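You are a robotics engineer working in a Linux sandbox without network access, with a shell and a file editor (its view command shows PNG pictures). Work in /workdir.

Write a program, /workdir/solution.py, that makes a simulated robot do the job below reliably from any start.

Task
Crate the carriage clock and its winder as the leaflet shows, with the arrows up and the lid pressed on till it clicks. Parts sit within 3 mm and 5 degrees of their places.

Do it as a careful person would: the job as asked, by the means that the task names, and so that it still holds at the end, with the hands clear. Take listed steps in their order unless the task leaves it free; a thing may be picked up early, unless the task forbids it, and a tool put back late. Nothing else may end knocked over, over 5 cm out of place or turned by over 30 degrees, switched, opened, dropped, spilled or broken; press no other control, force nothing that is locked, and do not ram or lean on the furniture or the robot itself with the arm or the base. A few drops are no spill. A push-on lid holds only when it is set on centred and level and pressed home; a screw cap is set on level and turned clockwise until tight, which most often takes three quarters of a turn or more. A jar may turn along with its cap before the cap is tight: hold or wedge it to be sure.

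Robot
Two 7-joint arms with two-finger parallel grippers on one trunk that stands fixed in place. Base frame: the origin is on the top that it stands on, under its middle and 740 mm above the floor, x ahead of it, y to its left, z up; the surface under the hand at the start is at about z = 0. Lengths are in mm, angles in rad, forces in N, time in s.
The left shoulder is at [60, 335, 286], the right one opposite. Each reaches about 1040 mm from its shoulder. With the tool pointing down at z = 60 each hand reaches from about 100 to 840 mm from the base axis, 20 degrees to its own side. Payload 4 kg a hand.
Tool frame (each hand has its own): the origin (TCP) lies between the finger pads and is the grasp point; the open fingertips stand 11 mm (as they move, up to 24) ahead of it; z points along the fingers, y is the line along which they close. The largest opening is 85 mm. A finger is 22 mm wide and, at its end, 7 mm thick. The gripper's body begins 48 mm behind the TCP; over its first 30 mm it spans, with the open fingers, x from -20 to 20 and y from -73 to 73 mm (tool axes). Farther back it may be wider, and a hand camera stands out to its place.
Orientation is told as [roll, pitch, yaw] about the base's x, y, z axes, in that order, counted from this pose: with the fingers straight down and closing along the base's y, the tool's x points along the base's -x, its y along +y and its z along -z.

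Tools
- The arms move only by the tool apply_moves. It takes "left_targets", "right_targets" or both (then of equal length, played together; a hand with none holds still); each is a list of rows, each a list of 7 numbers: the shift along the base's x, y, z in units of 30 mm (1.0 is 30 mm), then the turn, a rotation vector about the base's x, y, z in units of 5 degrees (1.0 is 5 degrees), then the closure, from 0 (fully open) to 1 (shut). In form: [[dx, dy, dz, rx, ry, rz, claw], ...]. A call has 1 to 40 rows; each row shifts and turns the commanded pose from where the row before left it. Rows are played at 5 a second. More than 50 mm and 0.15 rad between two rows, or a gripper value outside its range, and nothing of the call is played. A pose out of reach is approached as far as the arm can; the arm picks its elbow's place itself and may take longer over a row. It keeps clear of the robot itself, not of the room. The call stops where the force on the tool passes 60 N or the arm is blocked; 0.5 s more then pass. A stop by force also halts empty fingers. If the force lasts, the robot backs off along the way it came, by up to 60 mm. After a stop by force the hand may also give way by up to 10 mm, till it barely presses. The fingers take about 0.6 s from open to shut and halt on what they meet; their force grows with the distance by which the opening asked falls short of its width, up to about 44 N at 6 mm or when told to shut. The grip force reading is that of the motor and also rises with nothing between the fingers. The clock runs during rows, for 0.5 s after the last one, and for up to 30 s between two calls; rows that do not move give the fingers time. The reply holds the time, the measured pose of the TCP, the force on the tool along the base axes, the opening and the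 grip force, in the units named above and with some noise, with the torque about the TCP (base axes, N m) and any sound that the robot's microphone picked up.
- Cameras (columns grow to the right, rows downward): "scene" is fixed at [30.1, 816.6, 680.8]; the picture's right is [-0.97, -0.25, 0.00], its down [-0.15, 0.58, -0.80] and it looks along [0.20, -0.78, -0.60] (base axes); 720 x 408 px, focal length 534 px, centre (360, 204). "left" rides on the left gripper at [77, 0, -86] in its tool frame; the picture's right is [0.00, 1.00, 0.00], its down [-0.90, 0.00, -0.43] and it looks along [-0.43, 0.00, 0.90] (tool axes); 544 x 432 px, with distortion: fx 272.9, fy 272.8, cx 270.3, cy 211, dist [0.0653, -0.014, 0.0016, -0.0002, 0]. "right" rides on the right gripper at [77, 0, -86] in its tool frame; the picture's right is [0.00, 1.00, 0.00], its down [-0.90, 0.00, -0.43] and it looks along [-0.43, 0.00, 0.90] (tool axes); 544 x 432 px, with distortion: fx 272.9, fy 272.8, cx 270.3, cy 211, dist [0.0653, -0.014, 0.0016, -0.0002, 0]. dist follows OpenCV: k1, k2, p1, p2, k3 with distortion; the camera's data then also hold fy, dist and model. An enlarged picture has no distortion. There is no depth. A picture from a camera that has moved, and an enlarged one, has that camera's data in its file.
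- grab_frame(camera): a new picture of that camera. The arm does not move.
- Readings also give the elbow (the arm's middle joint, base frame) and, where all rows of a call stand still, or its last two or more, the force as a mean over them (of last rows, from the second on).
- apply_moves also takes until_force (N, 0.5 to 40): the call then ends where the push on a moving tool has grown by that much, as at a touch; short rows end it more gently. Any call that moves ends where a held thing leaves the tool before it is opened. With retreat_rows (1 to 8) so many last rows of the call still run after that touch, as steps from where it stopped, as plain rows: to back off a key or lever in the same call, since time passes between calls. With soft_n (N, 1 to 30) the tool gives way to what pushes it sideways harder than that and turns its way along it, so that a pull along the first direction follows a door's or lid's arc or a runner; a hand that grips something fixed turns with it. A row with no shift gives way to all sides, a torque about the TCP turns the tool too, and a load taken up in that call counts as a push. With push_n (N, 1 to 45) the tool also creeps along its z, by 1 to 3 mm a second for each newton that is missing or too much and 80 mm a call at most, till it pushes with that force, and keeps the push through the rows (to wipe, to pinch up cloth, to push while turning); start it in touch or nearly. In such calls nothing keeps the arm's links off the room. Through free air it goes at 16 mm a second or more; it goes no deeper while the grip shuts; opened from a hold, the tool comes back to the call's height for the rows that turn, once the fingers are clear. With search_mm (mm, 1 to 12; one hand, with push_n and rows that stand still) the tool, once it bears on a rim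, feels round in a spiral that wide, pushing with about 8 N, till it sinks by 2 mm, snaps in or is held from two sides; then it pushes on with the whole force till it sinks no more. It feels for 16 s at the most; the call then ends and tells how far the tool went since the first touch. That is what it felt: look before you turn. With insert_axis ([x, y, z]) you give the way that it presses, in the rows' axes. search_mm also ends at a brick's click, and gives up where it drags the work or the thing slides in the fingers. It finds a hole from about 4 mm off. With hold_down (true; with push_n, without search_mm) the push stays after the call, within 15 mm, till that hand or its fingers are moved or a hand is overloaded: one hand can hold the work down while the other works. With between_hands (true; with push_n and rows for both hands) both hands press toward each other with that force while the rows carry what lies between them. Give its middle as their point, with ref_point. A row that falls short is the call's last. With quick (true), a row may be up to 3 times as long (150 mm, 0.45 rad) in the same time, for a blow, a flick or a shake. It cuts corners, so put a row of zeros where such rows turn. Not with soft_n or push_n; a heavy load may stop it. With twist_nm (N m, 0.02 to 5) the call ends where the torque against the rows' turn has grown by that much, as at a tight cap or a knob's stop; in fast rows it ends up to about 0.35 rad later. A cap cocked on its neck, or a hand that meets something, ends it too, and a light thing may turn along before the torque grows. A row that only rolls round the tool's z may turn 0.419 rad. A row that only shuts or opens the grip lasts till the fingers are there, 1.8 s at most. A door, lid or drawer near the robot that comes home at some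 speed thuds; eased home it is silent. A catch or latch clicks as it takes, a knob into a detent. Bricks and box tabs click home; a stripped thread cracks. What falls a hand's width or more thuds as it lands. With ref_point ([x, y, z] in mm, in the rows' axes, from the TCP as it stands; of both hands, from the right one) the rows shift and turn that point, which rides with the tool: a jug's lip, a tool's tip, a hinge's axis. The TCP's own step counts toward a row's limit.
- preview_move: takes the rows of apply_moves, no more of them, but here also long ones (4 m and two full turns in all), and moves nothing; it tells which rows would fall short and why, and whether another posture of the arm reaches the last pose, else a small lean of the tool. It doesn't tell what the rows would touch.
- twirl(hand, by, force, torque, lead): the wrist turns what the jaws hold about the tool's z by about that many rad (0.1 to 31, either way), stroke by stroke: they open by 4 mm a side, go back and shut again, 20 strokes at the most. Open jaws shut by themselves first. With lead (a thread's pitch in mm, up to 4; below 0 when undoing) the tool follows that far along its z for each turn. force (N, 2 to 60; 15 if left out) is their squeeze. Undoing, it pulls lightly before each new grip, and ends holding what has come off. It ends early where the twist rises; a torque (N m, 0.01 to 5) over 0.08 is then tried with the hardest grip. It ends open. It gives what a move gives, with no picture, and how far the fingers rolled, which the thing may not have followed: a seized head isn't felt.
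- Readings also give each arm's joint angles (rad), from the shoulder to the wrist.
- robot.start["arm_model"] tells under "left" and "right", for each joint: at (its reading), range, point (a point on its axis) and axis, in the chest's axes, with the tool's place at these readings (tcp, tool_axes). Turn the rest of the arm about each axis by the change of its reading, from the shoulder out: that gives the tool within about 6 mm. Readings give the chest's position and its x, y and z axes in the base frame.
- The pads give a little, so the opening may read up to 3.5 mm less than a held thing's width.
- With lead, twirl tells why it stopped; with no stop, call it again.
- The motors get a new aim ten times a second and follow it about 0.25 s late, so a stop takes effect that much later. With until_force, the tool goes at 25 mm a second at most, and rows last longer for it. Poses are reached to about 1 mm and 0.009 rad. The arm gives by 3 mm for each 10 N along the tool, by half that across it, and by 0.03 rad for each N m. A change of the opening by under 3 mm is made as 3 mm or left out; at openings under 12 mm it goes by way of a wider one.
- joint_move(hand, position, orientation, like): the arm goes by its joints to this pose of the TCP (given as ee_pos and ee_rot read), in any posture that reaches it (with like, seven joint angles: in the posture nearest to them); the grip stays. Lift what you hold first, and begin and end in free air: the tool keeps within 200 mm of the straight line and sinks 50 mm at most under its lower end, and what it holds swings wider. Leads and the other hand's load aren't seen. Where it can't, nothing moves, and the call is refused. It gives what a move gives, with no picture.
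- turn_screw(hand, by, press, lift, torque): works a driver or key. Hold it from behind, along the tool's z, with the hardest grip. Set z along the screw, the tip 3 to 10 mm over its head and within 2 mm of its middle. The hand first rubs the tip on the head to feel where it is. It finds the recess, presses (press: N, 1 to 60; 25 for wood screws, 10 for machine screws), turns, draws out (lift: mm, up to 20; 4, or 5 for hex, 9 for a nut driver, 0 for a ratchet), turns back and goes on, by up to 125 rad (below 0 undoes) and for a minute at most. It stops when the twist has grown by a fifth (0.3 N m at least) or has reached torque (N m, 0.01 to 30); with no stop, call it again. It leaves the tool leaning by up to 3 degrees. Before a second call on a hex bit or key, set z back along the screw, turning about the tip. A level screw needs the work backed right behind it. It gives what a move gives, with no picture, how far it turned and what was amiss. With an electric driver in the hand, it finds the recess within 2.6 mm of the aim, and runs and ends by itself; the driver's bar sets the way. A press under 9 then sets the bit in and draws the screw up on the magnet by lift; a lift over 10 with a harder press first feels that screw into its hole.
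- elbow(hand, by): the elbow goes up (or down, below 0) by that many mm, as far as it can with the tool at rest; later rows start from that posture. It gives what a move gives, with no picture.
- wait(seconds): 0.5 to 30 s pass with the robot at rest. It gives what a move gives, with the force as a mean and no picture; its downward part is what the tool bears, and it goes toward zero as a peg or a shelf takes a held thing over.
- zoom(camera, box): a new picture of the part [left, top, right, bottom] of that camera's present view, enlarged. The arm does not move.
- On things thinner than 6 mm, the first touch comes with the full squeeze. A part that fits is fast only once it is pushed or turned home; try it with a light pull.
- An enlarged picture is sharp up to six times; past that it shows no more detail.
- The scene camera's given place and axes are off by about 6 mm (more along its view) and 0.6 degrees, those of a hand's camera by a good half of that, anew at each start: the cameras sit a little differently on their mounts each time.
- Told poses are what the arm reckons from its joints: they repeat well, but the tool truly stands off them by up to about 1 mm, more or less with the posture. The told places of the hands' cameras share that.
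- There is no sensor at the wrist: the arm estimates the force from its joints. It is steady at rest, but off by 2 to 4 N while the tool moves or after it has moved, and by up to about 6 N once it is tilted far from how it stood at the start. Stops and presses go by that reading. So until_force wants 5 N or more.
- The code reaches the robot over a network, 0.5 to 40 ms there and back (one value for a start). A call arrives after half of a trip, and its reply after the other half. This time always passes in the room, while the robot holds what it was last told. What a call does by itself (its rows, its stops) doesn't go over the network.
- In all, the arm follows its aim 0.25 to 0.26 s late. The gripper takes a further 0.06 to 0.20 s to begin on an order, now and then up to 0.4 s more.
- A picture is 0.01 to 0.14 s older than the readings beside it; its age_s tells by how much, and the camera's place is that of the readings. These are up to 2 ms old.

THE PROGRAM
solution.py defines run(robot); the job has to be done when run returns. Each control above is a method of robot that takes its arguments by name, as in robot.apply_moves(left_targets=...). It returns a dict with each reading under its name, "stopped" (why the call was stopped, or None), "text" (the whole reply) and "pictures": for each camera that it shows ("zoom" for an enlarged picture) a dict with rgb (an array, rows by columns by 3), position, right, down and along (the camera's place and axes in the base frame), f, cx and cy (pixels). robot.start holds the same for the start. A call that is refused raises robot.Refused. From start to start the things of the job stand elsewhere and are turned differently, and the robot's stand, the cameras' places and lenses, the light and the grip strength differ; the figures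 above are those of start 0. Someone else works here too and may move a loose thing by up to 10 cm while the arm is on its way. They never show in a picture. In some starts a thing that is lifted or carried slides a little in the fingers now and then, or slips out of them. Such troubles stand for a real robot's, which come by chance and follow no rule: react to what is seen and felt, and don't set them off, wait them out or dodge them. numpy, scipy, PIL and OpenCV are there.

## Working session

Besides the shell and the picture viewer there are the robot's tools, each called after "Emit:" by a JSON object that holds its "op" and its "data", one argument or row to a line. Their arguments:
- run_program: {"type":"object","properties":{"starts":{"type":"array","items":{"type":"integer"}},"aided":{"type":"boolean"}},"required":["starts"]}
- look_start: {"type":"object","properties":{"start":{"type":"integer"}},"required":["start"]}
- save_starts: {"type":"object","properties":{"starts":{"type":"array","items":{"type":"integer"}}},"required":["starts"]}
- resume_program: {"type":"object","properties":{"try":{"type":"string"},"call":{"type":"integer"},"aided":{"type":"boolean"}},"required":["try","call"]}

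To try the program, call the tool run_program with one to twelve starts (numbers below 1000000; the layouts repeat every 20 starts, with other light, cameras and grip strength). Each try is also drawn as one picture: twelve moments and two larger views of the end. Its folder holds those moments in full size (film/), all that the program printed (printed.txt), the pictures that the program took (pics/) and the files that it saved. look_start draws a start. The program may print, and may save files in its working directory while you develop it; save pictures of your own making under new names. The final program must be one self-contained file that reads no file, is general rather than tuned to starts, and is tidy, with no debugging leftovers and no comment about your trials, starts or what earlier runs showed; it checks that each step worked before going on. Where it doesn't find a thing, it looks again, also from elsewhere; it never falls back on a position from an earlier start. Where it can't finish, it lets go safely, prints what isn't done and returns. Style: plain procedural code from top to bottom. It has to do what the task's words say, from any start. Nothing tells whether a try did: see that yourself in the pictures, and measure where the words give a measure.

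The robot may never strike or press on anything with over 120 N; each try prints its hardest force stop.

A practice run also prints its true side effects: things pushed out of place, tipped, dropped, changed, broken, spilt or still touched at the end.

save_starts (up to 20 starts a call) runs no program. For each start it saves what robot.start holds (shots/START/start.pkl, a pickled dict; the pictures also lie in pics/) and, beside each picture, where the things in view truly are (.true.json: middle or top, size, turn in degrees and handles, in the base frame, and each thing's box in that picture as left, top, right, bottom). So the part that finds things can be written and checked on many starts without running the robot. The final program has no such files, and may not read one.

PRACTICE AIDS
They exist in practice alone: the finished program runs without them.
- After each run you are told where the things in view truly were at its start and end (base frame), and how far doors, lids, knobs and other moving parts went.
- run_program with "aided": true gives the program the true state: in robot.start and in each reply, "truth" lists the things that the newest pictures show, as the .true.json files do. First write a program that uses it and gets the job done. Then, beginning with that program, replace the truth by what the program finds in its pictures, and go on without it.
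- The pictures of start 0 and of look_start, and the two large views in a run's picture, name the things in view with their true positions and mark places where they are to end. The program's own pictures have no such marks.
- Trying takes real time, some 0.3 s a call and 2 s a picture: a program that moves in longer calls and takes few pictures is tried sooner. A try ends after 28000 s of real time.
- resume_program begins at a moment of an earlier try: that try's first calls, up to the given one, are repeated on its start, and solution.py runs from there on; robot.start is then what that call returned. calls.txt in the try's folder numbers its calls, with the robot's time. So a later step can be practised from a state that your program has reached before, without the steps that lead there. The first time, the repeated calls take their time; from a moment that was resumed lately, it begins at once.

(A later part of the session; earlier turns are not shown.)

```bash
cd /workdir; cat dev/e_edges.py dev/ef_find.py dev/f_look.py
```

```text
# ---------------------------------------------------------------- measuring poses by their edges

def reach_of(eye, rays, boxes):
    """How many of its own lengths each ray from the eye goes before it enters a box."""
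    axes = boxes[:, 6:].reshape(-1, 3, 3)
    origin = np.einsum('bj,bjk->bk', eye - boxes[:, :3], axes)
    rays = (rays @ axes.transpose(1, 0, 2).reshape(3, -1)).reshape(len(rays), len(boxes), 3) + 1e-9
    low, high = ((side * boxes[:, 3:6] - origin) / rays for side in SIDES)
    enters, leaves = np.minimum(low, high).max(2), np.maximum(low, high).min(2)
    return np.where((0 < enters) & (enters < leaves), enters, 1e9).min(1)


def project(view, points):
    """The pixels of points, and their depths."""
    local = carry(inverse(view['at']), points)
    return view['f'] * local[..., :2] / np.maximum(local[..., 2:], 1) + view['centre'], local[..., 2]


def in_picture(view, pixels, border=4):
    return ((pixels > border) & (pixels < np.array(view['rgb'].shape[1::-1]) - 1 - border)).all(-1)


def seen_edges(view, shape, frame, blockers):
    """The points of a shape's edges that a view shows, and the edges' directions."""
    edges, eye = shape['edges'], view['at'][:3, 3]
    points, radius = carry(frame, edges[:, :3]), edges[:, 9:]
    one, two = edges[:, 3:6] @ frame[:3, :3].T, edges[:, 6:9] @ frame[:3, :3].T
    along, sight = np.cross(one, two), unit(eye - points)
    facing = np.array([(sight * normal).sum(1) for normal in (one, two)])
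    crease = facing.min(0) > 0
    outward = unit(np.cross(along, sight))
    outward *= np.sign((outward * (one + two)).sum(1, keepdims=True))
    keep = np.where(crease, (facing.min(0) > 0.12) & (radius[:, 0] < 2.5), facing.max(0) > 0.05)
    keep &= in_picture(view, project(view, points)[0])
    own = placed(frame, np.array(shape['solids'])[:, :6])
    keep[keep] = reach_of(eye, (points + 0.3 * (one + two))[keep] - eye, np.vstack([own, blockers])) > 1
    points += radius * (np.where(crease[:, None], unit(one + two), outward) - one - two)
    return points[keep], along[keep]


def displaced(pivot, change):
    """The motion by a shift and a rotation vector, both given in the pivot's frame."""
    return pivot @ pose(change[:3], turn(change[3:])) @ inverse(pivot)


def edge_profiles(view, points, along, pivot, step, count):
    """Across each edge point: the picture's contrast in steps of so many pixels, and how motions move the point."""
    pixels, depth = project(view, points)
    tangent = unit(project(view, points + along)[0] - pixels)
    normal = tangent[:, ::-1] * (1, -1)
    image = cv2.GaussianBlur(view['rgb'], (0, 0), max(0.6 * step, 0.7))
    line = pixels[:, None] + normal[:, None] * step * np.arange(-count - 1, count + 2)[:, None]
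    colours = np.mean([cv2.remap(image, (line + tangent[:, None] * slide).astype(np.float32), None, cv2.INTER_LINEAR,
                                 borderMode=cv2.BORDER_REPLICATE) for slide in (-3, -1.5, 0, 1.5, 3)], axis=0)
    contrast = np.linalg.norm(colours[:, 2:] - colours[:, :-2], axis=2) / (colours.mean((1, 2))[:, None] + 30)
    rays = np.c_[normal, -(normal * (pixels - view['centre'])).sum(1) / view['f']] * view['f'] / depth[:, None]
    rays = rays @ view['at'][:3, :3].T @ pivot[:3, :3]
    return contrast, np.c_[rays, np.cross(carry(inverse(pivot), points), rays)] / step


def hunt(contrast, slopes, centre):
    """The change, in units of the expected spread, that lays most edge points on contrast."""
    chance, count = np.random.default_rng(0), contrast.shape[1] // 2
    strength = (contrast / (contrast + 0.15)).astype(np.float32)
    best, scatter = np.zeros(6), np.eye(6)
    for blur in (2.0, 1.2, 0.8, 0.5):
        soft = np.pad(cv2.GaussianBlur(strength, (9, 1), blur), ((0, 0), (1, 1)))
        tries = np.vstack([best, chance.multivariate_normal(best, scatter, 1500)])
        columns = np.clip(np.rint(tries @ slopes.T).astype(int) + count + 1, 0, 2 * count + 2)
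        score = soft[np.arange(len(soft)), columns].mean(1) - 0.002 * ((tries + centre) ** 2).sum(1)
        order = np.argsort(-score)
        best, scatter = tries[order[0]], 0.7 * np.cov(tries[order[:40]].T) + 0.02 * scatter
    return best


def nearest_edges(contrast):
    """For each profile, how many steps away its best edge lies, and how clear that is (0 to 1)."""
    count, rows = contrast.shape[1] // 2, np.arange(len(contrast))
    inner = contrast[:, 1:-1]
    peaks = inner * (inner >= contrast[:, :-2]) * (inner > contrast[:, 2:])
    best = np.argmax(peaks * np.exp(-np.linspace(-1.5, 1.5, 2 * count - 1) ** 2), axis=1)
    before, peak, after = (contrast[rows, best + k] for k in range(3))
    offset = best + 1 - count + np.clip(0.5 * (after - before) / (2 * peak - before - after + 1e-9), -0.5, 0.5)
    return offset, np.clip((peaks[rows, best] - 0.03) / 0.09, 0, 1)


def fit(views, shape, frame, spread, blockers, pivot=None):
    """Fits a shape's pose to the edges in some views.

    spread tells how far off the given pose may be, along and about the pivot's axes (mm, degrees).
    Returns the pose, the share of its edge points that the views confirm, and their number.
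    """
    pivot = pose(frame[:3, 3]) if pivot is None else pivot
    spread = np.r_[spread[:3], np.radians(spread[3:])]
    change = np.zeros(6)
    for share in (1, 0.4, 0, 0, 0):
        motion, found = displaced(pivot, change * spread), []
        for view in views:
            points, along = seen_edges(view, shape, motion @ frame, np.vstack([blockers, view['hand']]))
            if len(points) > 3:
                scale = view['f'] / project(view, points)[1].mean()
                reach = 2.5 * scale * (spread[:3].max() + spread[3:].max() * np.linalg.norm(shape['size']) / 4)
                step = max(share * reach / 30, 0.15 * scale, 0.7)
                contrast, slopes = edge_profiles(view, points, along, motion @ pivot, step, 30 if share else 7)
                found.append((contrast, slopes * spread))
        if not found:
            return frame, 0, 0
        contrast, slopes = (np.vstack(column) for column in zip(*found))
        if share:
            change += share * hunt(contrast, share * slopes, change / share if share == 1 else np.zeros(6))
            continue
        offset, clearness = nearest_edges(contrast)
        update = np.zeros(6)
        for width in (3, 1.5, 1):
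            weight = clearness / (1 + ((offset - slopes @ update) / width) ** 2) * min(30 / len(offset), 0.5)
            update = np.linalg.solve(slopes.T * weight @ slopes + np.eye(6), slopes.T * weight @ offset - change)
        change += update
    support = np.mean(np.minimum(2 * clearness, 1) * (np.abs(offset - slopes @ update) < 2.5))
    return displaced(pivot, change * spread) @ frame, support, len(offset)


# ---------------------------------------------------------------- finding things

def clues(view, tint, blockers):
    """A reduced copy of a view with maps of its edges by direction, of a tint, and of the blockers' depths."""
    scale = min((view['at'][2, 3] - 20) / view['f'], 1)
    rgb = cv2.GaussianBlur(cv2.resize(view['rgb'], None, fx=scale, fy=scale, interpolation=cv2.INTER_AREA), (0, 0), 0.7)
    small = dict(view, rgb=rgb, f=view['f'] * scale, centre=(view['centre'] + 0.5) * scale - 0.5)
    down, across = np.gradient(rgb, axis=(0, 1)) / (cv2.blur(rgb.mean(2), (5, 5))[..., None] + 30)
    slopes = [np.linalg.norm(np.cos(a) * down - np.sin(a) * across, axis=2) for a in np.arange(8) * np.pi / 8]
    contrast = np.maximum(slopes - np.roll(slopes, 4, 0) * 1.5, 0)
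    small['edges'] = (contrast / (contrast + 0.06)).astype(np.float32)
    red, green, blue = np.log(rgb + 4).transpose(2, 0, 1)
    lustre = rgb.mean(2) / (cv2.morphologyEx(cv2.medianBlur(rgb.mean(2), 5), cv2.MORPH_OPEN, np.ones((91, 91))) + 10)
    tinted = np.all([(low < v) & (v < high) for v, (low, high) in zip((red - green, blue - green, lustre), tint)], axis=0)
    tinted = cv2.morphologyEx(tinted.astype(np.uint8), cv2.MORPH_OPEN, np.ones((2, 2)))
    small['tinted'] = cv2.morphologyEx(tinted, cv2.MORPH_CLOSE, np.ones((41, 41)))
    rays = rays_of(small, np.mgrid[:rgb.shape[1]:4, :rgb.shape[0]:4].T + 1.5)
    depth = reach_of(view['at'][:3, 3], rays.reshape(-1, 3), np.vstack([blockers, view['hand']]))
    small['depth'] = cv2.erode(depth.reshape(rays.shape[:2]), np.ones((3, 3)))
    return small


def rays_of(view, pixels):
    return np.insert((pixels - view['centre']) / view['f'], 2, 1, axis=-1) @ view['at'][:3, :3].T


def likeness(views, shape, frames, blur):
    """How much better than chance the views show a shape's edges and tint at each of some poses."""
    edges = shape['edges'][np.random.default_rng(0).permutation(len(shape['edges']))[:90]].astype(np.float32)
    total = np.zeros(len(frames))
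    for view in views:
        local = (inverse(view['at']) @ frames).astype(np.float32)
        points, one, two = (local[:, :3, :3] @ edges[:, k:k + 3].T for k in (0, 3, 6))
        points += local[:, :3, 3:]
        facing = np.minimum((points * one).sum(1), (points * two).sum(1)) < 0
        along = local[:, :3, :3] @ np.cross(edges[:, 3:6], edges[:, 6:9]).T
        along = along[:, :2] * points[:, 2:] - points[:, :2] * along[:, 2:]
        direction = np.rint(np.arctan2(along[:, 1], along[:, 0]) * 8 / np.pi).astype(int) % 8
        strength = np.array([cv2.GaussianBlur(cv2.dilate(v, np.ones((2 * int(blur) + 1,) * 2)), (0, 0), blur) for v in view['edges']])
        for spots, weight in ((points, 1), (0.8 * points + 0.2 * local[:, :3, 3:], 0.5)):
            pixels = view['f'] * spots[:, :2] / np.maximum(spots[:, 2:], 1) + view['centre'][:, None] + 0.5
            column, row = (np.clip(pixels[:, k], 0, view['rgb'].shape[1 - k] - 1).astype(int) for k in (0, 1))
            seen = facing & (np.abs(pixels - np.stack([column, row], 1)).max(1) < 1) & (spots[:, 2] > 50)
            seen &= spots[:, 2] < view['depth'][row // 4, column // 4]
            values = strength[direction, row, column] - 0.3 if weight == 1 else view['tinted'][row, column] - 0.6
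            total += weight * (values * seen).sum(1) / np.maximum(facing.sum(1), 1)
    return total


def resting(shape, frames):
    """Poses shifted up or down so that the shape rests on the bench, on the mat or on the mat's edge."""
    share = np.mgrid[-1:1:9j, -1:1:9j, -1:1:9j].reshape(3, -1).T
    share = share[(np.abs(share) == 1).sum(1) > 1] * shape['size'] / 2
    points = (inverse(state['crate']) @ frames if state['crate'] is not None else frames)[:, :3] @ np.insert(share, 3, 1, 1).T
    on_mat = (np.abs(points[:, :2]) < np.array(BOARD[3:5])[:, None]).all(1) | (state['crate'] is None)
    frames = frames.copy()
    frames[:, 2, 3] += (MAT * on_mat - points[:, 2]).max(1)
    return frames


def scatter_over(views, shape, rest, chance):
    """Poses of a shape, lying in a given way, wherever the views show its tint."""
    frames = [np.zeros((0, 4, 4))]
    for view in views:
        pixels = np.argwhere(view['tinted'])[:, ::-1]
        rays, eye = rays_of(view, pixels), view['at'][:3, 3]
        rays = rays[(rays[:, 2] < -0.3) & (eye[2] + view['depth'][tuple(pixels.T[::-1] // 4)] * rays[:, 2] < 45)]
        if len(rays) > 30:
            rays = chance.choice(rays, min(2 * len(rays), 9000))
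            seeds = np.tile(rest, (len(rays), 1, 1))
            seeds[:, :3, :3] = turn(np.outer(chance.uniform(0, 2 * np.pi, len(rays)), Z)) @ rest[:3, :3]
            seeds[:, :3, 3] = eye + rays * (MAT + 0.7 * np.abs(rest[2, :3]) @ shape['size'] - eye[2]) / rays[:, 2:]
            frames.append(resting(shape, seeds))
    return np.concatenate(frames)


def search(views, shape, blockers):
    """The likeliest pose of a loose thing in some views, and its likeness."""
    chance, small = np.random.default_rng(0), [clues(view, shape['tint'], blockers) for view in views]
    shape, found = shape | shape.get('plain', {}), []
    for rest in shape['rests']:
        frames = scatter_over(small, shape, rest, chance)
        if not len(frames):
            return pose(), 0
        for blur, kept, jitter in ((4, 60, 1), (2.5, 30, 0.6), (1.5, 15, 0.3), (1, 5, 0.15), (0.7, 1, 0)):
            best = frames[np.argsort(-likeness(small, shape, frames, blur))[:kept]]
            frames = np.repeat(best, 1200 // kept, 0)
            frames[:, :3, :3] = turn(jitter * chance.normal(0, (0.06, 0.06, 0.13), (len(frames), 3))) @ frames[:, :3, :3]
            frames[:, :2, 3] += jitter * chance.normal(0, 6, (len(frames), 2))
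            frames = np.concatenate([best, resting(shape, frames)])
        frame, support, _ = fit(views, shape, best[0], (3, 3, 2, 2, 2, 2), blockers)
        found.append((support, likeness(small, shape, frame[None], 0.7)[0] / len(views), frame))
    support, score, frame = max(found, key=lambda entry: entry[0] + entry[1])
    return frame, score * (support > 0.6)


# ---------------------------------------------------------------- looking

SURVEY = [(-290, 20), (-60, -110), (290, -60), (0, 90), (-460, 60), (-330, 190), (-260, -160), (440, 0), (160, -160)]


def camera_of(picture):
    return pose(picture['position'], np.c_[picture['right'], picture['down'], picture['along']])


def look(robot, hand, points=None):
    """A picture by a hand's camera, enlarged round some points if any are given."""
    arm = state[hand]
    size = np.array(arm['lens']['rgb'].shape[1::-1])
    low, high = np.zeros(2), size
    if points is not None:
        pixels = project(dict(arm['lens'], at=arm['at'] @ arm['mount']), points)[0].clip(0, size)
        extent = size * np.clip(((np.ptp(pixels, axis=0) + 30) / size).max(), 1 / 6, 1)
        low = np.clip((pixels.min(0) + pixels.max(0) - extent) / 2, 0, size - extent)
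        high = low + extent
    picture = robot.zoom(camera=hand, box=np.r_[low, high].astype(int).tolist())['pictures']['zoom']
    return dict(rgb=picture['rgb'].astype(np.float32), at=arm['at'] @ arm['mount'], f=picture['f'],
                centre=np.array([picture['cx'], picture['cy']]), hand=moved(arm['at'][None], gripper(arm['opening']))[0])


def finger_marks(half):
    """The edges of the open finger pads and of the pale strips beside them, in the tool frame."""
    lines = [((11, 1.45, -25), (11, 1.45, 4), X, -Y, 0, 10), ((11, 6.5, -25), (11, 6.5, -4), X, Y, 0, 8),
             ((11, 2, -26.5), (11, 5.5, -26.5), X, -Z, 0, 5), ((-11, 0, -24), (-11, 0, 3), -X, -Y, 0, 10),
             ((-5, 0, 11), (5, 0, 11), Z, -Y, 0, 5), ((11, 1, 11), (11, 5.5, 11), X, Z, 5, 5)]
    edges = np.array([[*(point + half * Y), *one, *two, radius] for start, end, one, two, radius, count in lines
                      for point in np.linspace(start, end, count)])
    return dict(size=(22, 100, 38), solids=[(0, 0, -300, 1, 1, 1, 0)], edges=np.vstack([edges, edges * ([1, -1, 1] * 3 + [1])]))


def calibrate(robot, hand):
    """Finds how a hand's camera sits on its mount, from where it sees the open fingers. Returns whether it did."""
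    arm = state[hand]
    view = dict(look(robot, hand, carry(arm['at'], [(11, 55, -28), (11, -55, -28), (-11, 0, -28), (11, 0, 11)])), hand=NOTHING)
    fits = [fit([view], finger_marks(arm['opening'] / 2), pose(offset * view['at'][:3, 2]) @ arm['at'],
                (3.5, 3.5, 3.5, 0.25, 0.25, 0.25), NOTHING, view['at']) for offset in (0, -4, 4, -8, 8, -12, 12)]
    tool, support, _ = max(fits, key=lambda result: result[1])
    if support > 0.85:
        arm['mount'] = inverse(tool) @ view['at']
    return support > 0.85


def corners_of(name, frame=None, margin=0):
    size = np.array(shape_of(name)['size']) / 2 + margin
    return carry(state['parts'][name] if frame is None else frame, list(itertools.product(*zip(-size, size))))


def go_and_see(robot, points, distance, toward=Z, without=()):
    """Takes a camera to a plain view of some points, from a given side if it can. Returns the hand, or None."""
    middle, blockers, options = points.mean(0), things(without), []
    for hand in HANDS:
        tools = np.array([upright((0, 0, 0), yaw, pitch) for yaw in range(0, 360, 15) for pitch in (35, 20, 0, -15, -30)])
        cameras = tools @ state[hand]['mount']
        sights = cameras[:, :3, :3] @ unit(np.array([0, -0.25, 1]))
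        tools[:, :3, 3] = middle - distance * sights - cameras[:, :3, 3]
        for tool, way in zip(*feasible(hand, tools, 20)):
            eye = (tool @ state[hand]['mount'])[:3, 3]
            hidden = np.mean(reach_of(eye, points - eye, blockers) < 0.97)
            astray = np.linalg.norm(unit(eye - middle) - toward)
            options.append((0.6 * way + 4 * astray + 3 * hidden + (hand != state['busy']), hand, tool))
    for _, hand, tool in sorted(options, key=lambda option: option[0])[:6]:
        take_turn(robot, hand)
        if travel(robot, hand, tool):
            return hand
    return None


def find_crate(robot):
    """Looks for the crate base, measures it from close by and enters the racked parts. Returns whether it did."""
    shape = shape_of('base')
    for y in (0, -300, 300, -550, 550, -150, 150):
        hand = go_and_see(robot, np.array([(300.0, y, DECK)]), 430)
        frame, score = search([look(robot, hand)], shape, ROBOT) if hand else (None, 0)
        if score > 0.4:
            set_crate(frame)
            hand = go_and_see(robot, corners_of('base')[1::2], 260, without=['base'])
            if hand:
                view = look(robot, hand, corners_of('base', margin=10))
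                frame, support, _ = fit([view], shape, state['parts']['base'], (4, 4, 0.7, 0.15, 0.15, 1.5), NOTHING)
                if support > 0.7:
                    set_crate(frame)
                    return True
            state.update(crate=None, parts={})
    return False


def set_crate(base):
    crate = pose((*base[:2, 3], 0)) @ spin(yaw_of(base) % 180 - 180)
    state.update(crate=crate, leaflet=placed(crate @ LEAFLET, [box((0, 0, 0), (600, 12, 300))]))
    state['parts'] = {name: crate @ rack for name, (*_, rack) in PARTS.items() if rack is not None}
    state['parts']['base'] = crate @ PARTS['base'][1]


def find_leaflet(views):
    """Narrows the room kept for the leaflet down to where the views show it."""
    shape, small = KINDS['leaflet'], [clues(view, GREY, NOTHING) for view in views]
    frames = np.array([state['crate'] @ pose((x, y, 0)) @ LEAFLET for x in range(-160, 160, 4) for y in range(-12, 13, 4)])
    frame, support, _ = fit(views, shape, frames[np.argmax(likeness(small, shape, frames, 2))], (4, 4, 1, 1, 0.2, 1), NOTHING)
    if support > 0.5:
        state['leaflet'] = placed(frame, [box((0, 0, 0), (430, 12, 300))])


def survey(robot, names, around=None):
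    """Looks over the bench, nearest places first, till some loose things have been seen. Returns the views."""
    spots = [carry(state['crate'], (x, y, 30)) for x, y in SURVEY]
    if around is not None:
        spots = [np.r_[around[:2], 30]] + sorted(spots, key=lambda spot: np.linalg.norm(spot - around))
    best, views = dict.fromkeys(names, 0.15), []
    for name in names:
        state['parts'].pop(name, None)
    while spots and min(best.values()) < 0.4:
        hand = go_and_see(robot, spots.pop(0)[None], 400)
        if hand is None:
            continue
        views.append(look(robot, hand))
        for name in [name for name in names if best[name] < 0.4]:
            frame, score = search(views[-1:], shape_of(name), things([name]))
            if score > best[name]:
                best[name], state['parts'][name] = score, frame
                if score < 0.4:
                    spots.insert(0, frame[:3, 3])
    return views


def refit(views, name, spread, pivot=None, shape=None):
    """Corrects a part's pose from some views, searching wider if need be. Returns whether they show it."""
    for wide in (1, 3):
        frame, support, count = fit(views, shape or shape_of(name), state['parts'][name], wide * np.array(spread),
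                                    things([name]), pivot)
        if support > 0.7 and count > 20:
            state['parts'][name] = frame
            return True
    return False


def right_way_round(views, name, frame):
    """Of the poses that look alike but for a part's mark, the one that shows it; None if none does."""
    shape, blockers, found = shape_of(name), things([name]), []
    for twin in shape['twins']:
        turned, body, _ = fit(views, shape, frame @ twin, (1.5, 1.5, 1.5, 0.7, 0.7, 0.7), blockers)
        facing = [view for view in views if unit(view['at'][:3, 3] - turned[:3, 3]) @ turned[:3, 2] > 0.45]
        _, mark, count = fit(facing, shape['mark'], turned, (0.4, 0.4, 0.4, 0.3, 0.3, 0.3), blockers)
        found.append((body * mark * min(count / 40, 1), turned))
    support, frame = max(found, key=lambda entry: entry[0])
    return frame if support > 0.6 else None


def inspect(robot, name):
    """Measures a loose thing from two or more sides. Returns whether it is now known."""
    shape, frame, views = shape_of(name), state['parts'][name], []
    level = unit(frame[:3, :3].T[np.argsort(np.abs(frame[2, :3]) - 0.2 * np.array([1, 0, 2]))[:2]] * (1, 1, 0))
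    for side in (level[0], -level[0], level[1], -level[1]):
        hand = go_and_see(robot, corners_of(name), 150 + max(shape['size']), unit(Z + 0.7 * side), [name])
        if hand:
            views.append(look(robot, hand, corners_of(name, margin=25)))
        if len(views) > 1:
            frame, score = search(views, shape, things([name]))
            if score < 0.25:
                return False
            frame = right_way_round(views, name, frame) if 'mark' in shape else frame
            if frame is not None:
                state['parts'][name] = frame
                return True
    return False


def locate(robot, name, around):
    """Finds a loose thing afresh, beginning where it was. Returns whether it did."""
    for _ in range(3):
        if name in state['parts'] and inspect(robot, name):
            return True
        survey(robot, [name], around)
    return False


def begin(robot):
    state.clear()
    state.update(crate=None, parts={}, busy=None, **{hand: dict(load=None, closure=0.0) for hand in HANDS})
    note(robot.start)
    for hand in HANDS:
        picture = robot.start['pictures'][hand]
        state[hand].update(mount=inverse(state[hand]['at']) @ camera_of(picture),
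                           lens=dict(rgb=picture['rgb'], f=picture['f'], centre=np.array([picture['cx'], picture['cy']])))
```

```bash
cd /workdir; cat dev/x_log.py dev/x_res.py dev/y_off.py dev/y_fake.py dev/lg dev/vs dev/mk.sh; cat /tmp/t3.py /tmp/e1.py
```

```text
# ======== development logging
import pickle, time
np.set_printoptions(precision=2,suppress=True,linewidth=200)
LOG=open('log.txt','w',buffering=1); CL={'n':0,'t':0,'v':0,'res':[]}
def brief(T): return np.r_[T[:3,3],Rotation.from_matrix(T[:3,:3]).as_euler('xyz',degrees=True)].round(2)
def loc(T): return brief(inverse(state['crate'])@T) if state.get('crate') is not None else brief(T)
def log(*a): print(f"[{CL['n']} {CL['t']:.0f}]",*a,file=LOG)
class Spy:
    def __init__(s,r): s.r=r; s.start=r.start; s.Refused=r.Refused
    def __getattr__(s,k):
        def f(**kw):
            CL['n']+=1
            try: r=getattr(s.r,k)(**kw)
            except s.Refused as e: log('REFUSED',k,str(e)[:200]); raise
            CL['t']=r.get('t',CL['t'])
            if k not in('zoom','grab_frame'):
                h=kw.get('hand') or ('left' if 'left_targets' in kw else 'right')
                extra=[l[:150] for l in r['text'].split('\n') if l and not l.startswith(('left_','right_','chest','t:','left joints','right joints','stops so far','Played','played','Pictures','pictures'))]
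                p=np.array(r[h+'_ee_pos']); p=carry(inverse(state['crate']),p) if state.get('crate') is not None else p
                log('   ',k[:5],h[0],p.round(1),'F',r[h+'_contact_force'],'o',r[h+'_opening'],{a:b for a,b in kw.items() if a in('until_force','push_n')} or '','STOP'*bool(r['stopped']),extra or '')
            return r
        return f
def wrap(name,show):
    f=globals()[name]
    def g(*a,**k):
        t=time.process_time(); r=f(*a,**k); m=show(r,*a,**k)
        if m is not None: log(name,m,f'{time.process_time()-t:.1f}s' if time.process_time()-t>1 else '')
        return r
    globals()[name]=g
def _look(v,robot,hand,points=None):
    CL['v']+=1; v['id']=CL['v']
    q=dict(v,rgb=cv2.imencode('.jpg',v['rgb'].astype(np.uint8),[1,96,cv2.IMWRITE_JPEG_SAMPLING_FACTOR,cv2.IMWRITE_JPEG_SAMPLING_FACTOR_444])[1].ravel(),who=hand,state={k:({a:b for a,b in x.items() if a!='lens'} if k in HANDS else x) for k,x in state.items()})
    pickle.dump(q,open(f"v{CL['v']:03d}.pkl",'wb'))
wrap('look',_look)
FITS=[]
def _fit(r,views,shape,frame,spread,blockers,pivot=None):
    import sys
    who=sys._getframe(2).f_code.co_name
    if who=='refit': who=sys._getframe(3).f_code.co_name
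    if who in('search','<listcomp>','calibrate') or who=='right_way_round' and (r[1]<.45 or shape['size'][2]>5): return None
    FITS.append(dict(who=who,views=[v.get('id') for v in views],shape={k:shape[k] for k in('size','solids','edges')},frame=frame,spread=spread,blockers=blockers.astype(np.float32),pivot=pivot,result=r))
    return f"#{len(FITS)-1} {who} v{[v.get('id') for v in views]} sup {r[1]:.2f} n {r[2]} d {np.round(apart(frame,r[0]),2)} {loc(r[0])}"
wrap('fit',_fit)
wrap('search',lambda r,views,shape,b:f"{shape['size']} v{[v.get('id') for v in views]} {r[1]:.2f} {loc(r[0])}")
wrap('calibrate',lambda r,robot,hand:f"{hand} {r}")
wrap('plan',lambda r,name:f"{name} n {len(r[0])} final {r[1]} "+(f"{r[0][0][0]} w {r[0][0][2]} o {r[0][0][3]} slant {slant(state['parts'][name]@r[0][0][1]):.0f}/{slant(r[0][0][4]@r[0][0][1]):.0f} goal {loc(r[0][0][4])}" if r[0] else ''))
wrap('travel',lambda r,*a:None if r else 'FAILED')
wrap('lower',lambda r,robot,hand,h,*a:f"to {h:.1f} F {state[hand]['force']} part {loc(state[hand]['at']@state[hand]['grip'])}")
for _n in ('inspect','pick','goes_in'): wrap(_n,lambda r,*a:f"-> {r}")
def _mp(r,robot,name):
    CL['res'].append(name.replace('foam ','').replace(' panel','').replace('post ','p')+':'+r[0]); return f"{name} ==> {r}"
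wrap('move_part',_mp)
_run=run
def run(robot):
    try: _run(Spy(robot))
    finally:
        pickle.dump(FITS,open('fits.pkl','wb')); print(' '.join(CL['res']),'t',round(CL['t']))

def resume_state(robot,run,vid):
    import glob
    q=pickle.load(open(glob.glob(f'/workdir/runs/{run}*/v{vid:03d}.pkl')[0],'rb'))
    state.clear(); state.update(q['state'])
    for h in HANDS:
        p=robot.grab_frame(camera=h)['pictures'][h]
        state[h]['lens']=dict(rgb=p['rgb'],f=p['f'],centre=np.array([p['cx'],p['cy']]))
    note(robot.start)
# offline helpers
import pickle,glob,json,time,sys
from PIL import Image
np.set_printoptions(precision=2,suppress=True,linewidth=170)
NONE=np.zeros((0,15))
def load(f,opening=None):
    q=pickle.load(open(f,'rb'))
    if 'at' in q: 
        v=dict(q); v['rgb']=(cv2.imdecode(q['rgb'],1) if q['rgb'].ndim==1 else q['rgb']).astype(np.float32); return v
    v=dict(q); v.update(rgb=q['rgb'].astype(np.float32),at=pose(q['position'],np.c_[q['right'],q['down'],q['along']]),centre=np.array([q['cx'],q['cy']]))
    v['hand']=moved(q['tool'][None],gripper(opening))[0] if opening is not None else NONE
    return v
def draw(v,items,zoom=2,blockers=NONE,gain=1.):
    im=cv2.resize(np.clip(v['rgb']*gain,0,255).astype(np.uint8),None,fx=zoom,fy=zoom,interpolation=cv2.INTER_CUBIC)
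    for sh,fr,col in items:
        p,_=seen_edges(v,sh,fr,np.vstack([blockers,v['hand']]))
        for u in project(v,p)[0]: cv2.circle(im,tuple(int(round(c*8)) for c in (u+.5)*zoom-.5),10,col,-1,cv2.LINE_AA,3)
    return im
def sheet(ims,cols,out='/tmp/m1.png'):
    h=max(i.shape[0] for i in ims); w=max(i.shape[1] for i in ims); M=np.zeros((h*((len(ims)+cols-1)//cols),w*cols,3),np.uint8)
    for k,i in enumerate(ims): M[k//cols*h:k//cols*h+i.shape[0],k%cols*w:k%cols*w+i.shape[1]]=i
    Image.fromarray(M).save(out)
def brief(T): return np.r_[T[:3,3],Rotation.from_matrix(T[:3,:3]).as_euler('xyz',degrees=True)].round(2)
def truths(s):
    T=[]
    for c in ('scene','left','right'): T+=json.load(open(f'/workdir/shots/{s%20}/pics/000_{c}.true.json'))['things']
    return {t['name']:t for t in T}
def view_of(run,i): return load(glob.glob(f'/workdir/runs/{run}*/v{i:03d}.pkl')[0])
def fits_of(run): return pickle.load(open(glob.glob(f'/workdir/runs/{run}*/fits.pkl')[0],'rb'))
def restore(v):
    state.clear(); state.update(v['state'])
def showfit(run,k,zoom=1,which=None):
    f=fits_of(run)[k]; sh=f['shape']
    return [draw(view_of(run,i),[(sh,f['result'][0],(255,0,255))],zoom,f['blockers']) for i in f['views'][which or slice(None)]]
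def prof(v,frame,a,b,w=(0,0,0),thr=4,res=0.05):
    from scipy.ndimage import gaussian_filter1d as g
    from scipy.signal import find_peaks
    a=np.array(a,float);b=np.array(b,float);L=np.linalg.norm(b-a);s=np.arange(0,L,res); acc=0
    for k in np.linspace(-1,1,15):
        u=project(v,carry(frame,a+np.outer(s/L,b-a)+k*np.array(w)))[0]
        acc=acc+cv2.remap(v['rgb'],u[None].astype(np.float32),None,cv2.INTER_CUBIC)[0]/15
    d=g(acc,0.12/res,axis=0,order=1)/res; m=np.linalg.norm(d,axis=1)
    pk,_=find_peaks(m,height=thr,prominence=thr); i=np.argmax(abs(b-a))
    return [(round(float((a+(b-a)*s[k]/L)[i]),2),int(np.sign(d[k].sum())*m[k])) for k in pk]
def ortho(v,frame,o,u,w,U,W,res=8,gain=1.,tick=5):
    a,b=np.meshgrid(np.arange(U[0],U[1],1/res),np.arange(W[1],W[0],-1/res))
    P=np.array(o,float)+a[...,None]*np.array(u)+b[...,None]*np.array(w)
    im=np.clip(gain*cv2.remap(v['rgb'],project(v,carry(frame,P))[0].astype(np.float32),None,cv2.INTER_CUBIC),0,255).astype(np.uint8)
    for x in range(int(np.ceil(U[0]/tick))*tick,int(U[1]),tick):
        for y in range(int(np.ceil(W[0]/tick))*tick,int(W[1]),tick):
            cv2.circle(im,(int((x-U[0])*res),int((W[1]-y)*res)),2 if x%(2*tick)==0 and y%(2*tick)==0 else 1,(0,255,255) if x*y else (255,0,0),-1)
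    return im
# kinematic stand-in for the robot, for smoke tests
class Fake:
    class Refused(Exception): pass
    def __init__(s,n):
        s.start=pickle.load(open(f'/workdir/shots/{n}/start.pkl','rb')); T=[]
        for c in ('scene','left','right'): T+=json.load(open(f'/workdir/shots/{n}/pics/000_{c}.true.json'))['things']
        s.start['truth']=T; s.r={k:v for k,v in s.start.items()}; s.r.update(stopped=None,text=''); s.t=0; s.n=0
    def put(s,h,T):
        s.r[h+'_ee_pos']=T[:3,3].tolist(); s.r[h+'_ee_rot']=Rotation.from_matrix(T[:3,:3]@DOWN).as_euler('xyz').tolist(); s.r[h+'_joint angles']=posture(h,T[None])[0][0].tolist(); s.n+=1; s.r['t']=round(s.t,1); return dict(s.r)
    def joint_move(s,hand,position,like,orientation):
        s.t+=0.8+np.abs(np.array(like)-s.r[hand+'_joint angles']).max()/0.49
        return s.put(hand,pose(position,Rotation.from_euler('xyz',orientation).as_matrix()@DOWN))
    def apply_moves(s,**kw):
        h='left' if 'left_targets' in kw else 'right'; T=pose(s.r[h+'_ee_pos'],Rotation.from_euler('xyz',s.r[h+'_ee_rot']).as_matrix()@DOWN)
        for row in kw[h+'_targets']: T=pose(T[:3,3]+30*np.array(row[:3]),turn(np.radians(5*np.array(row[3:6])))@T[:3,:3]); s.t+=.2
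        s.t+=.5; s.r[h+'_opening']=85*(1-row[6]); return s.put(h,T)
    def zoom(s,camera,box): return dict(pictures=dict(zoom=s.start['pictures'][camera]))
#!/bin/bash
# lg RUN [from-regex] [lines] [all]
f=$(ls -d /workdir/runs/$1*/log.txt | head -1)
if [ -n "$4" ]; then cat $f; else grep -v "^\[[0-9 ]*\]     \(joint\|apply\).* o [0-9.]* *\({[^}]*}\)\? *$" $f; fi | sed -n "/${2:-.}/,\$p" | sed 's/  */ /g; s/\[ /[/g; s/ \]/]/g; s/\. / /g' | cut -c1-190 | head -${3:-60}
#!/usr/bin/env python3
# vs RUN cols id id ... (fK = fit K first view)
import sys
exec(open('/tmp/off.py').read())
run,cols=sys.argv[1],int(sys.argv[2]); ims=[]
for a in sys.argv[3:]:
    if a[0]=='f': ims+=showfit(run,int(a[1:]),1,slice(0,1))
    elif a[0]=='F': ims+=showfit(run,int(a[1:]),1)
    else: ims.append(np.clip(view_of(run,int(a))['rgb'],0,255).astype(np.uint8))
sheet(ims,cols)
#!/bin/bash
export LC_ALL=C; cd /workdir; cat dev/[a-h]*_*.py > /tmp/core.py; cat /tmp/core.py dev/y_off.py > /tmp/off.py; cat /tmp/core.py dev/x_log.py $1 > solution.py
exec(open('/tmp/off.py').read()); exec(open('/workdir/dev/y_fake.py').read())
S=pickle.load(open('/workdir/dev/survey.pkl','rb'))
TN={'foam bed':'foam bed','clock':'carriage clock','foam cap':'foam cap','lid':'crate lid'}
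for n in map(int,sys.argv[1].split(',')):
    T=truths(n); begin(Fake(n%20)); set_crate(pose((*T['crate base']['centre'][:2],34))@spin(-90))
    V=[dict(v,rgb=v['rgb'].astype(np.float32)) for v in S[n]] if n in S else None
    if V: find_leaflet(V[3:6]); print('leaflet',(state['leaflet'][0,:4]).round(),T['crate leaflet']['centre'])
    for k,tn in TN.items():
        t=T[tn]; F=pose(t['centre'])@spin(t['yaw'])
        if t['tilt']:
            F=max((search([v],shape_of(k),things([k])) for v in V[2:7]),key=lambda e:e[1])[0]
        state['parts'][k]=F
    out=[]
    for name in list(PARTS)[1:]:
        t=time.time()
        for k in range(3):
            f,final=plan(name)
            if not f: out.append(f'{name}: NONE'); break
            h,g,w,o,G=f[0]; state['busy']=h
            sl=slant(state['parts'][name]@g),slant(G@g)
            if max(sl)>5 or not final or o<w+22 and o<85: out.append(f'{name}: {h[0]} w{w} o{o} {sl[0]:.0f}/{sl[1]:.0f} {"" if final else "spot "+str(brief(inverse(state["crate"])@G).round())} {time.time()-t:.1f}s')
            state['parts'][name]=G
            if final: break
    print(n,' | '.join(out))
def _run(robot):
    resume_state(robot,'022_start40',74)
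    L=state['left']; name=L['load']
    shift_hand(robot,'left',raised(L['at'],60))
    shift_hand(robot,'left',pose((250,30,210))@spin(-112,X)@pose(axes=L['at'][:3,:3]))
    mid=state['parts'][name][:3,3]
    def T(ry,pitch):
        tool=upright((0,0,0),ry,pitch); cam=tool@state['right']['mount']
        tool[:3,3]=mid-190*cam[:3,:3]@unit(np.array([0,-0.3,1]))-cam[:3,3]
        return tool
    travel(robot,'right',pose((0,-120,0))@T(270,0))
    for pitch in (0,25,50):
        shift_hand(robot,'right',T(270,pitch))
        v=look(robot,'right',corners_of(name,margin=8)); log('view',v['id'],pitch,carry(inverse(state['parts'][name]),v['at'][:3,3]))
```

Emit:
{"op": "run_program", "data": {
  "starts": [40,42,49],
  "aided": true
}}

```text
start 40: the program ran to its end; ended at 528 s after 407 calls; force stops 0; side effects: none; picture: runs/025_start40/film.png
truly, at the start (base frame, mm): foam bed middle [290.0, 240.0, 29.0], turned -90.0 degrees; carriage clock middle [430.0, 413.0, 50.0], turned 91.0 degrees; clock winder middle [200.0, 375.0, 43.0], turned -90.0 degrees; foam cap middle [152.0, 8.0, 26.0], turned 36.0 degrees; corner post middle [385.0, 200.0, 78.0], turned -90.0 degrees; corner post middle [385.0, 265.0, 78.0], turned -90.0 degrees; corner post middle [385.0, 330.0, 78.0], turned -90.0 degrees; corner post middle [385.0, 395.0, 78.0], turned -90.0 degrees; long panel middle [400.0, -180.0, 61.0], turned -90.0 degrees; short panel middle [400.0, -325.0, 61.0], turned -90.0 degrees; long panel middle [345.0, -180.0, 61.0], turned -90.0 degrees; short panel middle [345.0, -325.0, 61.0], turned -90.0 degrees; crate lid middle [225.0, -333.0, 31.0], turned -139.0 degrees; crate leaflet middle [561.0, 32.0, 133.0], turned -92.0 degrees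; crate base middle [285.0, 30.0, 37.0], turned -90.0 degrees; crate job board middle [285.0, 30.0, 15.0], turned -90.0 degrees
truly, at the end (base frame, mm): foam bed middle [286.0, 30.0, 69.0], turned -90.0 degrees; carriage clock middle [286.0, 30.0, 100.0], turned -89.0 degrees; clock winder middle [286.0, -17.0, 89.0], turned -91.0 degrees; foam cap middle [286.0, 31.0, 135.0], turned 91.0 degrees; corner post middle [328.0, -42.0, 90.0], turned -90.0 degrees; corner post middle [328.0, 102.0, 90.0], turned -90.0 degrees; corner post middle [242.0, -42.0, 90.0], turned -90.0 degrees; corner post middle [242.0, 102.0, 90.0], turned -180.0 degrees; long panel middle [400.0, -180.0, 61.0], turned -90.0 degrees; short panel middle [400.0, -325.0, 61.0], turned -90.0 degrees; long panel middle [328.0, 30.0, 101.0], turned -90.0 degrees; short panel middle [345.0, -325.0, 61.0], turned -90.0 degrees; crate lid middle [225.0, -333.0, 31.0], turned -139.0 degrees; crate base middle [285.0, 30.0, 37.0], turned -90.0 degrees; crate job board middle [285.0, 30.0, 15.0], turned -90.0 degrees; crate leaflet middle [561.0, 32.0, 133.0], turned -92.0 degrees
Not done: far panel
bed:p winder:p clock:p cap:l cap:l cap:p p1:p p2:p p3:p p4:p far:a far:s t 528

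start 42: the program ran to its end; ended at 943 s after 818 calls; force stops 0; side effects: none; picture: runs/025_start42/film.png
truly, at the start (base frame, mm): foam bed middle [346.0, 306.0, 29.0], turned 126.0 degrees; carriage clock middle [485.0, 382.0, 50.0], turned -100.0 degrees; clock winder middle [250.0, 425.0, 43.0], turned -90.0 degrees; foam cap middle [197.0, 155.0, 26.0], turned 99.0 degrees; corner post middle [435.0, 250.0, 78.0], turned -90.0 degrees; corner post middle [435.0, 315.0, 78.0], turned -90.0 degrees; corner post middle [435.0, 380.0, 78.0], turned -90.0 degrees; corner post middle [435.0, 445.0, 78.0], turned -90.0 degrees; long panel middle [450.0, -130.0, 61.0], turned -90.0 degrees; short panel middle [450.0, -275.0, 61.0], turned -90.0 degrees; long panel middle [395.0, -130.0, 61.0], turned -90.0 degrees; short panel middle [395.0, -275.0, 61.0], turned -90.0 degrees; crate lid middle [239.0, -223.0, 31.0], turned -136.0 degrees; towel middle [322.0, 736.0, 21.0], its own corners [[286.0, 709.0, 3.0], [372.0, 631.0, 3.0], [351.0, 892.0, 5.0], [188.0, 737.0, 4.0]], 30% lying open; crate leaflet middle [615.0, 80.0, 133.0], turned -90.0 degrees; crate base middle [335.0, 80.0, 37.0], turned -90.0 degrees
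truly, at the end (base frame, mm): foam bed middle [335.0, 81.0, 69.0], turned -90.0 degrees; carriage clock middle [335.0, 82.0, 100.0], turned -90.0 degrees; clock winder middle [335.0, 34.0, 89.0], turned -90.0 degrees; foam cap middle [336.0, 82.0, 135.0], turned 90.0 degrees; corner post middle [378.0, 8.0, 90.0], turned -90.0 degrees; corner post middle [378.0, 152.0, 90.0], turned -90.0 degrees; corner post middle [292.0, 8.0, 90.0], turned 180.0 degrees; corner post middle [292.0, 152.0, 90.0], turned -180.0 degrees; long panel middle [493.0, -101.0, 37.0], turned -93.0 degrees; short panel middle [450.0, -275.0, 61.0], turned -90.0 degrees; long panel middle [378.0, 80.0, 101.0], turned -90.0 degrees; short panel middle [395.0, -275.0, 61.0], turned -90.0 degrees; crate lid middle [239.0, -223.0, 31.0], turned -135.0 degrees; crate leaflet middle [615.0, 80.0, 133.0], turned -90.0 degrees; crate base middle [335.0, 80.0, 37.0], turned -90.0 degrees; crate job board middle [335.0, 80.0, 15.0], turned -90.0 degrees
Not done: near panel
bed:l bed:p winder:p clock:a clock:p cap:l cap:l cap:p p1:p p2:p p3:p p4:p far:p near:l near:s t 943

start 49: the program ran to its end; ended at 404 s after 310 calls; force stops 0; side effects: none; picture: runs/025_start49/film.png
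truly, at the start (base frame, mm): foam bed middle [269.0, 308.0, 29.0], turned -4.0 degrees; carriage clock middle [311.0, 415.0, 50.0], turned 90.0 degrees; clock winder middle [200.0, 475.0, 43.0], turned -90.0 degrees; foam cap middle [132.0, 84.0, 26.0], turned -104.0 degrees; corner post middle [385.0, 300.0, 78.0], turned -90.0 degrees; corner post middle [385.0, 365.0, 78.0], turned -90.0 degrees; corner post middle [385.0, 430.0, 78.0], turned -90.0 degrees; corner post middle [385.0, 495.0, 78.0], turned -90.0 degrees; long panel middle [400.0, -80.0, 61.0], turned -90.0 degrees; short panel middle [400.0, -225.0, 61.0], turned -90.0 degrees; long panel middle [345.0, -80.0, 61.0], turned -90.0 degrees; short panel middle [345.0, -225.0, 61.0], turned -90.0 degrees; crate lid middle [135.0, -178.0, 31.0], turned 20.0 degrees; crate base middle [285.0, 130.0, 37.0], turned -90.0 degrees; crate leaflet middle [562.0, 140.0, 133.0], turned -91.0 degrees; crate job board middle [285.0, 130.0, 15.0], turned -90.0 degrees
truly, at the end (base frame, mm): foam bed middle [284.0, 131.0, 69.0], turned -90.0 degrees; carriage clock middle [285.0, 131.0, 100.0], turned -90.0 degrees; clock winder middle [284.0, 83.0, 89.0], turned -90.0 degrees; foam cap middle [125.0, 89.0, 24.0], turned -100.0 degrees; corner post middle [385.0, 300.0, 78.0], turned -90.0 degrees; corner post middle [385.0, 365.0, 78.0], turned -90.0 degrees; corner post middle [385.0, 430.0, 78.0], turned -90.0 degrees; corner post middle [385.0, 495.0, 78.0], turned -90.0 degrees; long panel middle [400.0, -80.0, 61.0], turned -90.0 degrees; short panel middle [400.0, -225.0, 61.0], turned -90.0 degrees; long panel middle [345.0, -80.0, 61.0], turned -90.0 degrees; short panel middle [345.0, -225.0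, 61.0], turned -90.0 degrees; crate lid middle [135.0, -178.0, 31.0], turned 20.0 degrees; crate base middle [285.0, 130.0, 37.0], turned -90.0 degrees; crate job board middle [285.0, 130.0, 15.0], turned -90.0 degrees; towel middle [272.0, 786.0, 21.0], its own corners [[236.0, 759.0, 3.0], [321.0, 681.0, 3.0], [300.0, 943.0, 5.0], [138.0, 787.0, 4.0]], 30% lying open
Not done: foam cap
bed:p winder:p clock:p cap:l cap:l cap:l t 404
```

```bash
cd /workdir; dev/lg 025_start49 "plan foam cap" 60; echo ======; dev/lg 025_start40 "plan far" 30
```

```text
[129 198] plan foam cap n 47 final True right w 58 o 80.0 slant 2/0 goal [0 0 135.5 0 0 0.] 
[137 214] fit #31 see_site v[42, 43, 44] sup 0.85 n 300 d [1.4 0.21] [-1.28 -0.29 0.5 -0.03 0.18 -0.1] 
[140 217] fit #32 see_part v[45] sup 0.98 n 132 d [2.89 1.23] [46.3 -153.25 24.65 0.68 0.18 -14.31] 
[145 221] fit #33 see_part v[46] sup 0.96 n 132 d [0.22 0.41] [46.35 -153.39 24.81 0.29 0.09 -14.29] 
[148 226] apply r [46.3 -154 51.9] F [-0.2, 0.4, -0.7] o 51.6 STOP ['stopped in row 3 (right hand): the held thing left the tool; the commanded pose is now the measured one']
[149 228] apply r [46.1 -154 39.4] F [0.6, 0.2, 1.2] o 46.8 {'until_force': 8} STOP ['stopped in row 4 (right hand): the held thing left the tool; the commanded pose is now the measured one'
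[149 228] lower to 24.6 F [0.6 0.2 1.2] part [46.09 -153.89 26.63 0.52 0 -14.27] 
[151 231] pick -> False 
[151 231] move_part foam cap ==> lost 
[156 240] search (84, 58, 23) v[47, 48] 0.57 [45.73 -153.99 24.97 0.88 0.2 -14.47] 1.2s
[156 240] inspect -> True 1.3s
[156 240] plan foam cap n 47 final True right w 58 o 80.0 slant 1/0 goal [0 0 135.5 0 0 0.] 
[162 246] fit #34 see_site v[49, 50, 51] sup 0.91 n 268 d [1.42 0.16] [-1.3 -0.23 0.54 -0.03 0.11 -0.12] 
[165 249] fit #35 see_part v[52] sup 0.98 n 132 d [0.45 0.58] [46.07 -153.95 24.68 0.36 0.06 -14.28] 
[171 254] fit #36 see_part v[53] sup 0.96 n 132 d [0.29 0.12] [46.34 -153.93 24.57 0.24 0.04 -14.3] 
[173 258] apply r [46.4 -155.5 37.7] F [1.4, 0.2, 1.6] o 49.6 STOP ['stopped in row 1 (right hand): the held thing left the tool; the commanded pose is now the measured one']
[175 260] fit #37 see_load v[54] sup 0.16 n 115 d [1.48 0.58] [47.09 -154.91 70.95 0.59 -0.07 -13.93] 
[175 260] fit #38 see_load v[54] sup 0.09 n 108 d [6.69 4.25] [46.08 -159.36 64.51 -0.69 -3.14 -16.56] 
[176 263] apply r [45.1 -156.8 45.6] F [-1.2, -1.3, 3.0] o 49.2 {'until_force': 8} STOP ["stopped in row 12 (right hand): the force on the tool changed by as much as was asked; the commanded
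[176 263] lower to 24.7 F [-1.2 -1.3 3.] part [45.01 -156.75 32.83 0.17 0.29 -14.21] 
[178 265] pick -> False 
[178 265] move_part foam cap ==> lost 
[183 275] search (84, 58, 23) v[55, 56] 0.58 [42.49 -161.89 23.43 21.18 3.56 -9.43] 1.3s
[183 275] inspect -> True 1.4s
[183 275] plan foam cap n 6 final True right w 58 o 80.0 slant 24/15 goal [0 0 135.5 0 0 0.] 
[188 280] fit #39 see_site v[57, 58, 59] sup 0.90 n 300 d [0.96 0.22] [-0.85 -0.35 0.27 -0.01 -0.19 -0.1] 
[191 284] fit #40 see_part v[60] sup 1.00 n 132 d [0.67 0.23] [42.68 -161.48 22.93 20.96 3.58 -9.51] 
[196 288] fit #41 see_part v[61] sup 0.99 n 132 d [0.41 0.07] [42.72 -161.88 22.89 20.93 3.53 -9.53] 
[200 293] fit #42 see_load v[62] sup 0.99 n 107 d [1.25 0.6] [43.8 -161.32 68.28 20.49 4.03 -9.99] 
[200 293] pick -> True 
[203 297] fit #43 see_load v[63] sup 0.94 n 107 d [0.21 0.2] [-0.23 0.48 163.8 0.3 -0.03 -0.29] 
[209 305] lower to 141.8 F [0.1 -0.4 3.8] part [-1.87 -0.27 143.21 0.03 -0.32 -0.26] 
[210 305] fit #44 see_load v[64] sup 0.97 n 107 d [2 0.43] [-1.45 -0.21 145.17 -0.09 0.07 -0.09] 
[210 305] goes_in -> False 
[212 306] fit #45 see_load v[65] sup 0.96 n 107 d [0.15 0.04] [-0.82 -0.11 156.58 -0.11 0.16 -0.08] 
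[218 314] lower to 141.8 F [0.1 -0.8 4.] part [-1.24 -0.03 142.16 0.17 -0.3 -0.01] 
[219 314] fit #46 see_load v[66] sup 0.98 n 106 d [2.91 0.49] [-1.02 -0.04 145.07 -0.04 0.14 -0.] 
[219 314] goes_in -> False 
[221 315] fit #47 see_load v[67] sup 0.97 n 103 d [0.18 0.07] [-0.09 -0.57 156.81 -0.02 0.26 0.] 
[227 322] lower to 141.8 F [2 0 2.5] part [-0.96 1.52 143.62 0.2 -0.03 -0.11] 
[228 322] fit #48 see_load v[68] sup 0.91 n 107 d [1.34 3.13] [-0.11 0.64 144.17 -2.93 -0.08 -0.26] 
[228 322] goes_in -> False 
[230 323] fit #49 see_load v[69] sup 0.98 n 114 d [1.06 1.53] [-0.62 0.7 155.73 -1.75 0.09 0.02] 
[234 328] lower to 141.8 F [0.2 -0.7 3.3] part [-1.5 -0.12 143.92 0.01 -0.09 -0.03] 
[235 328] fit #50 see_load v[70] sup 0.97 n 114 d [1.47 0.07] [-1.26 -0.04 145.36 -0.01 -0.06 -0.09] 
[235 328] goes_in -> False 
[237 329] fit #51 see_load v[71] sup 0.97 n 114 d [0.4 0.21] [-0.32 -0.11 155.35 0.33 -0.06 -0.02] 
[240 334] lower to 141.8 F [0.8 -1 2.9] part [-1.49 -0.46 144.18 -0.11 -0.4 -0.04] 
[241 334] fit #52 see_load v[72] sup 0.96 n 114 d [1.66 0.54] [-2.14 -0.72 145.69 0.16 -0.02 0.24] 
[241 334] goes_in -> False 
[243 335] fit #53 see_load v[73] sup 0.97 n 115 d [0.22 0.07] [-1.66 -1.12 155.35 0.32 -0.05 0.18] 
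[249 342] lower to 141.8 F [1.1 -1.5 3.7] part [-0.54 0.14 143.86 -0.12 -0.33 -0.35] 
[250 342] fit #54 see_load v[74] sup 0.98 n 114 d [1.51 0.42] [-0.64 0.11 145.37 0.11 0.02 -0.36] 
[250 342] goes_in -> False 
[252 343] fit #55 see_load v[75] sup 0.96 n 114 d [0.08 0.18] [-0.01 0.02 155.7 0.27 -0.09 -0.42] 
[258 351] lower to 141.8 F [0.9 -2 3.6] part [-0.81 1.06 143.75 -0.17 0.03 -0.04] 
[259 351] fit #56 see_load v[76] sup 0.99 n 114 d [1.34 0.55] [-0.32 1.08 144.99 -0.66 -0.18 -0.18] 
[259 351] goes_in -> False 
[261 352] fit #57 see_load v[77] sup 0.99 n 114 d [0.14 0.4] [0.25 1.23 156.48 -0.39 0.15 -0.07] 
[264 356] lower to 141.8 F [0.1 -1.8 3.9] part [-2.05 1.41 144.2 -0.17 -0.14 -0.12] 
======
[370 492] plan far panel n 24 final True left w 5 o 27.0 slant 0/0 goal [-0 43 101 0 0 0.] 
[375 495] fit #83 see_site v[115, 116, 117] sup 0.98 n 460 d [0.65 0.11] [-0.48 -0.43 0.05 -0.05 0.02 0.09] 
[377 497] fit #84 see_part v[118] sup 1.00 n 63 d [0.57 0.54] [209.44 60.08 60.99 0.2 0.47 0.17] 
[383 502] fit #85 see_part v[119] sup 1.00 n 63 d [0.19 0.12] [209.37 60.25 61.05 0.27 0.57 0.21] 
[388 508] fit #86 see_load v[120, 121] sup 1.00 n 94 d [0.61 0.72] [209.44 59.97 106.56 0.15 0.22 0.34] 
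[388 508] pick -> True 
[392 511] fit #87 see_load v[122, 123] sup 0.98 n 94 d [0.06 0.05] [-0.62 43.12 211.74 0.25 -0.13 0.09] 
[398 519] lower to 190.0 F [1.2 -0.7 1.5] part [-0.42 42.66 190.04 0.19 -0.13 0.09] 
[400 519] fit #88 see_load v[124, 125] sup 0.96 n 92 d [0.21 0.2] [-0.5 42.8 189.9 0.37 -0.03 0.07] 
[401 521] lower to 184.0 F [0.7 0.1 1.8] part [-0.1 43.41 184.1 0.49 -0.04 0.07] 
[403 521] fit #89 see_load v[126, 127] sup 0.98 n 78 d [0.07 0.06] [-0.08 43.44 184.16 0.54 -0.05 0.06] 
[404 526] lower to 116.0 F [-0.3 -1 0.2] part [-0.73 43.32 114.36 0.42 0.01 0.07] 
[404 526] goes_in -> True 
[407 528] fit #90 see_part v[128] sup 0.95 n 19 d [6.89 1.4] [-0.73 36.43 99.46 1.82 0.01 0.14] 
[407 528] fit #91 see_part v[128] sup 0.78 n 50 d [4.21 1.54] [-4.89 43.98 99.55 1.18 -1.31 -0.15] 
[407 528] move_part far panel ==> again 
[407 528] plan far panel n 0 final False 
[407 528] move_part far panel ==> stuck 
```

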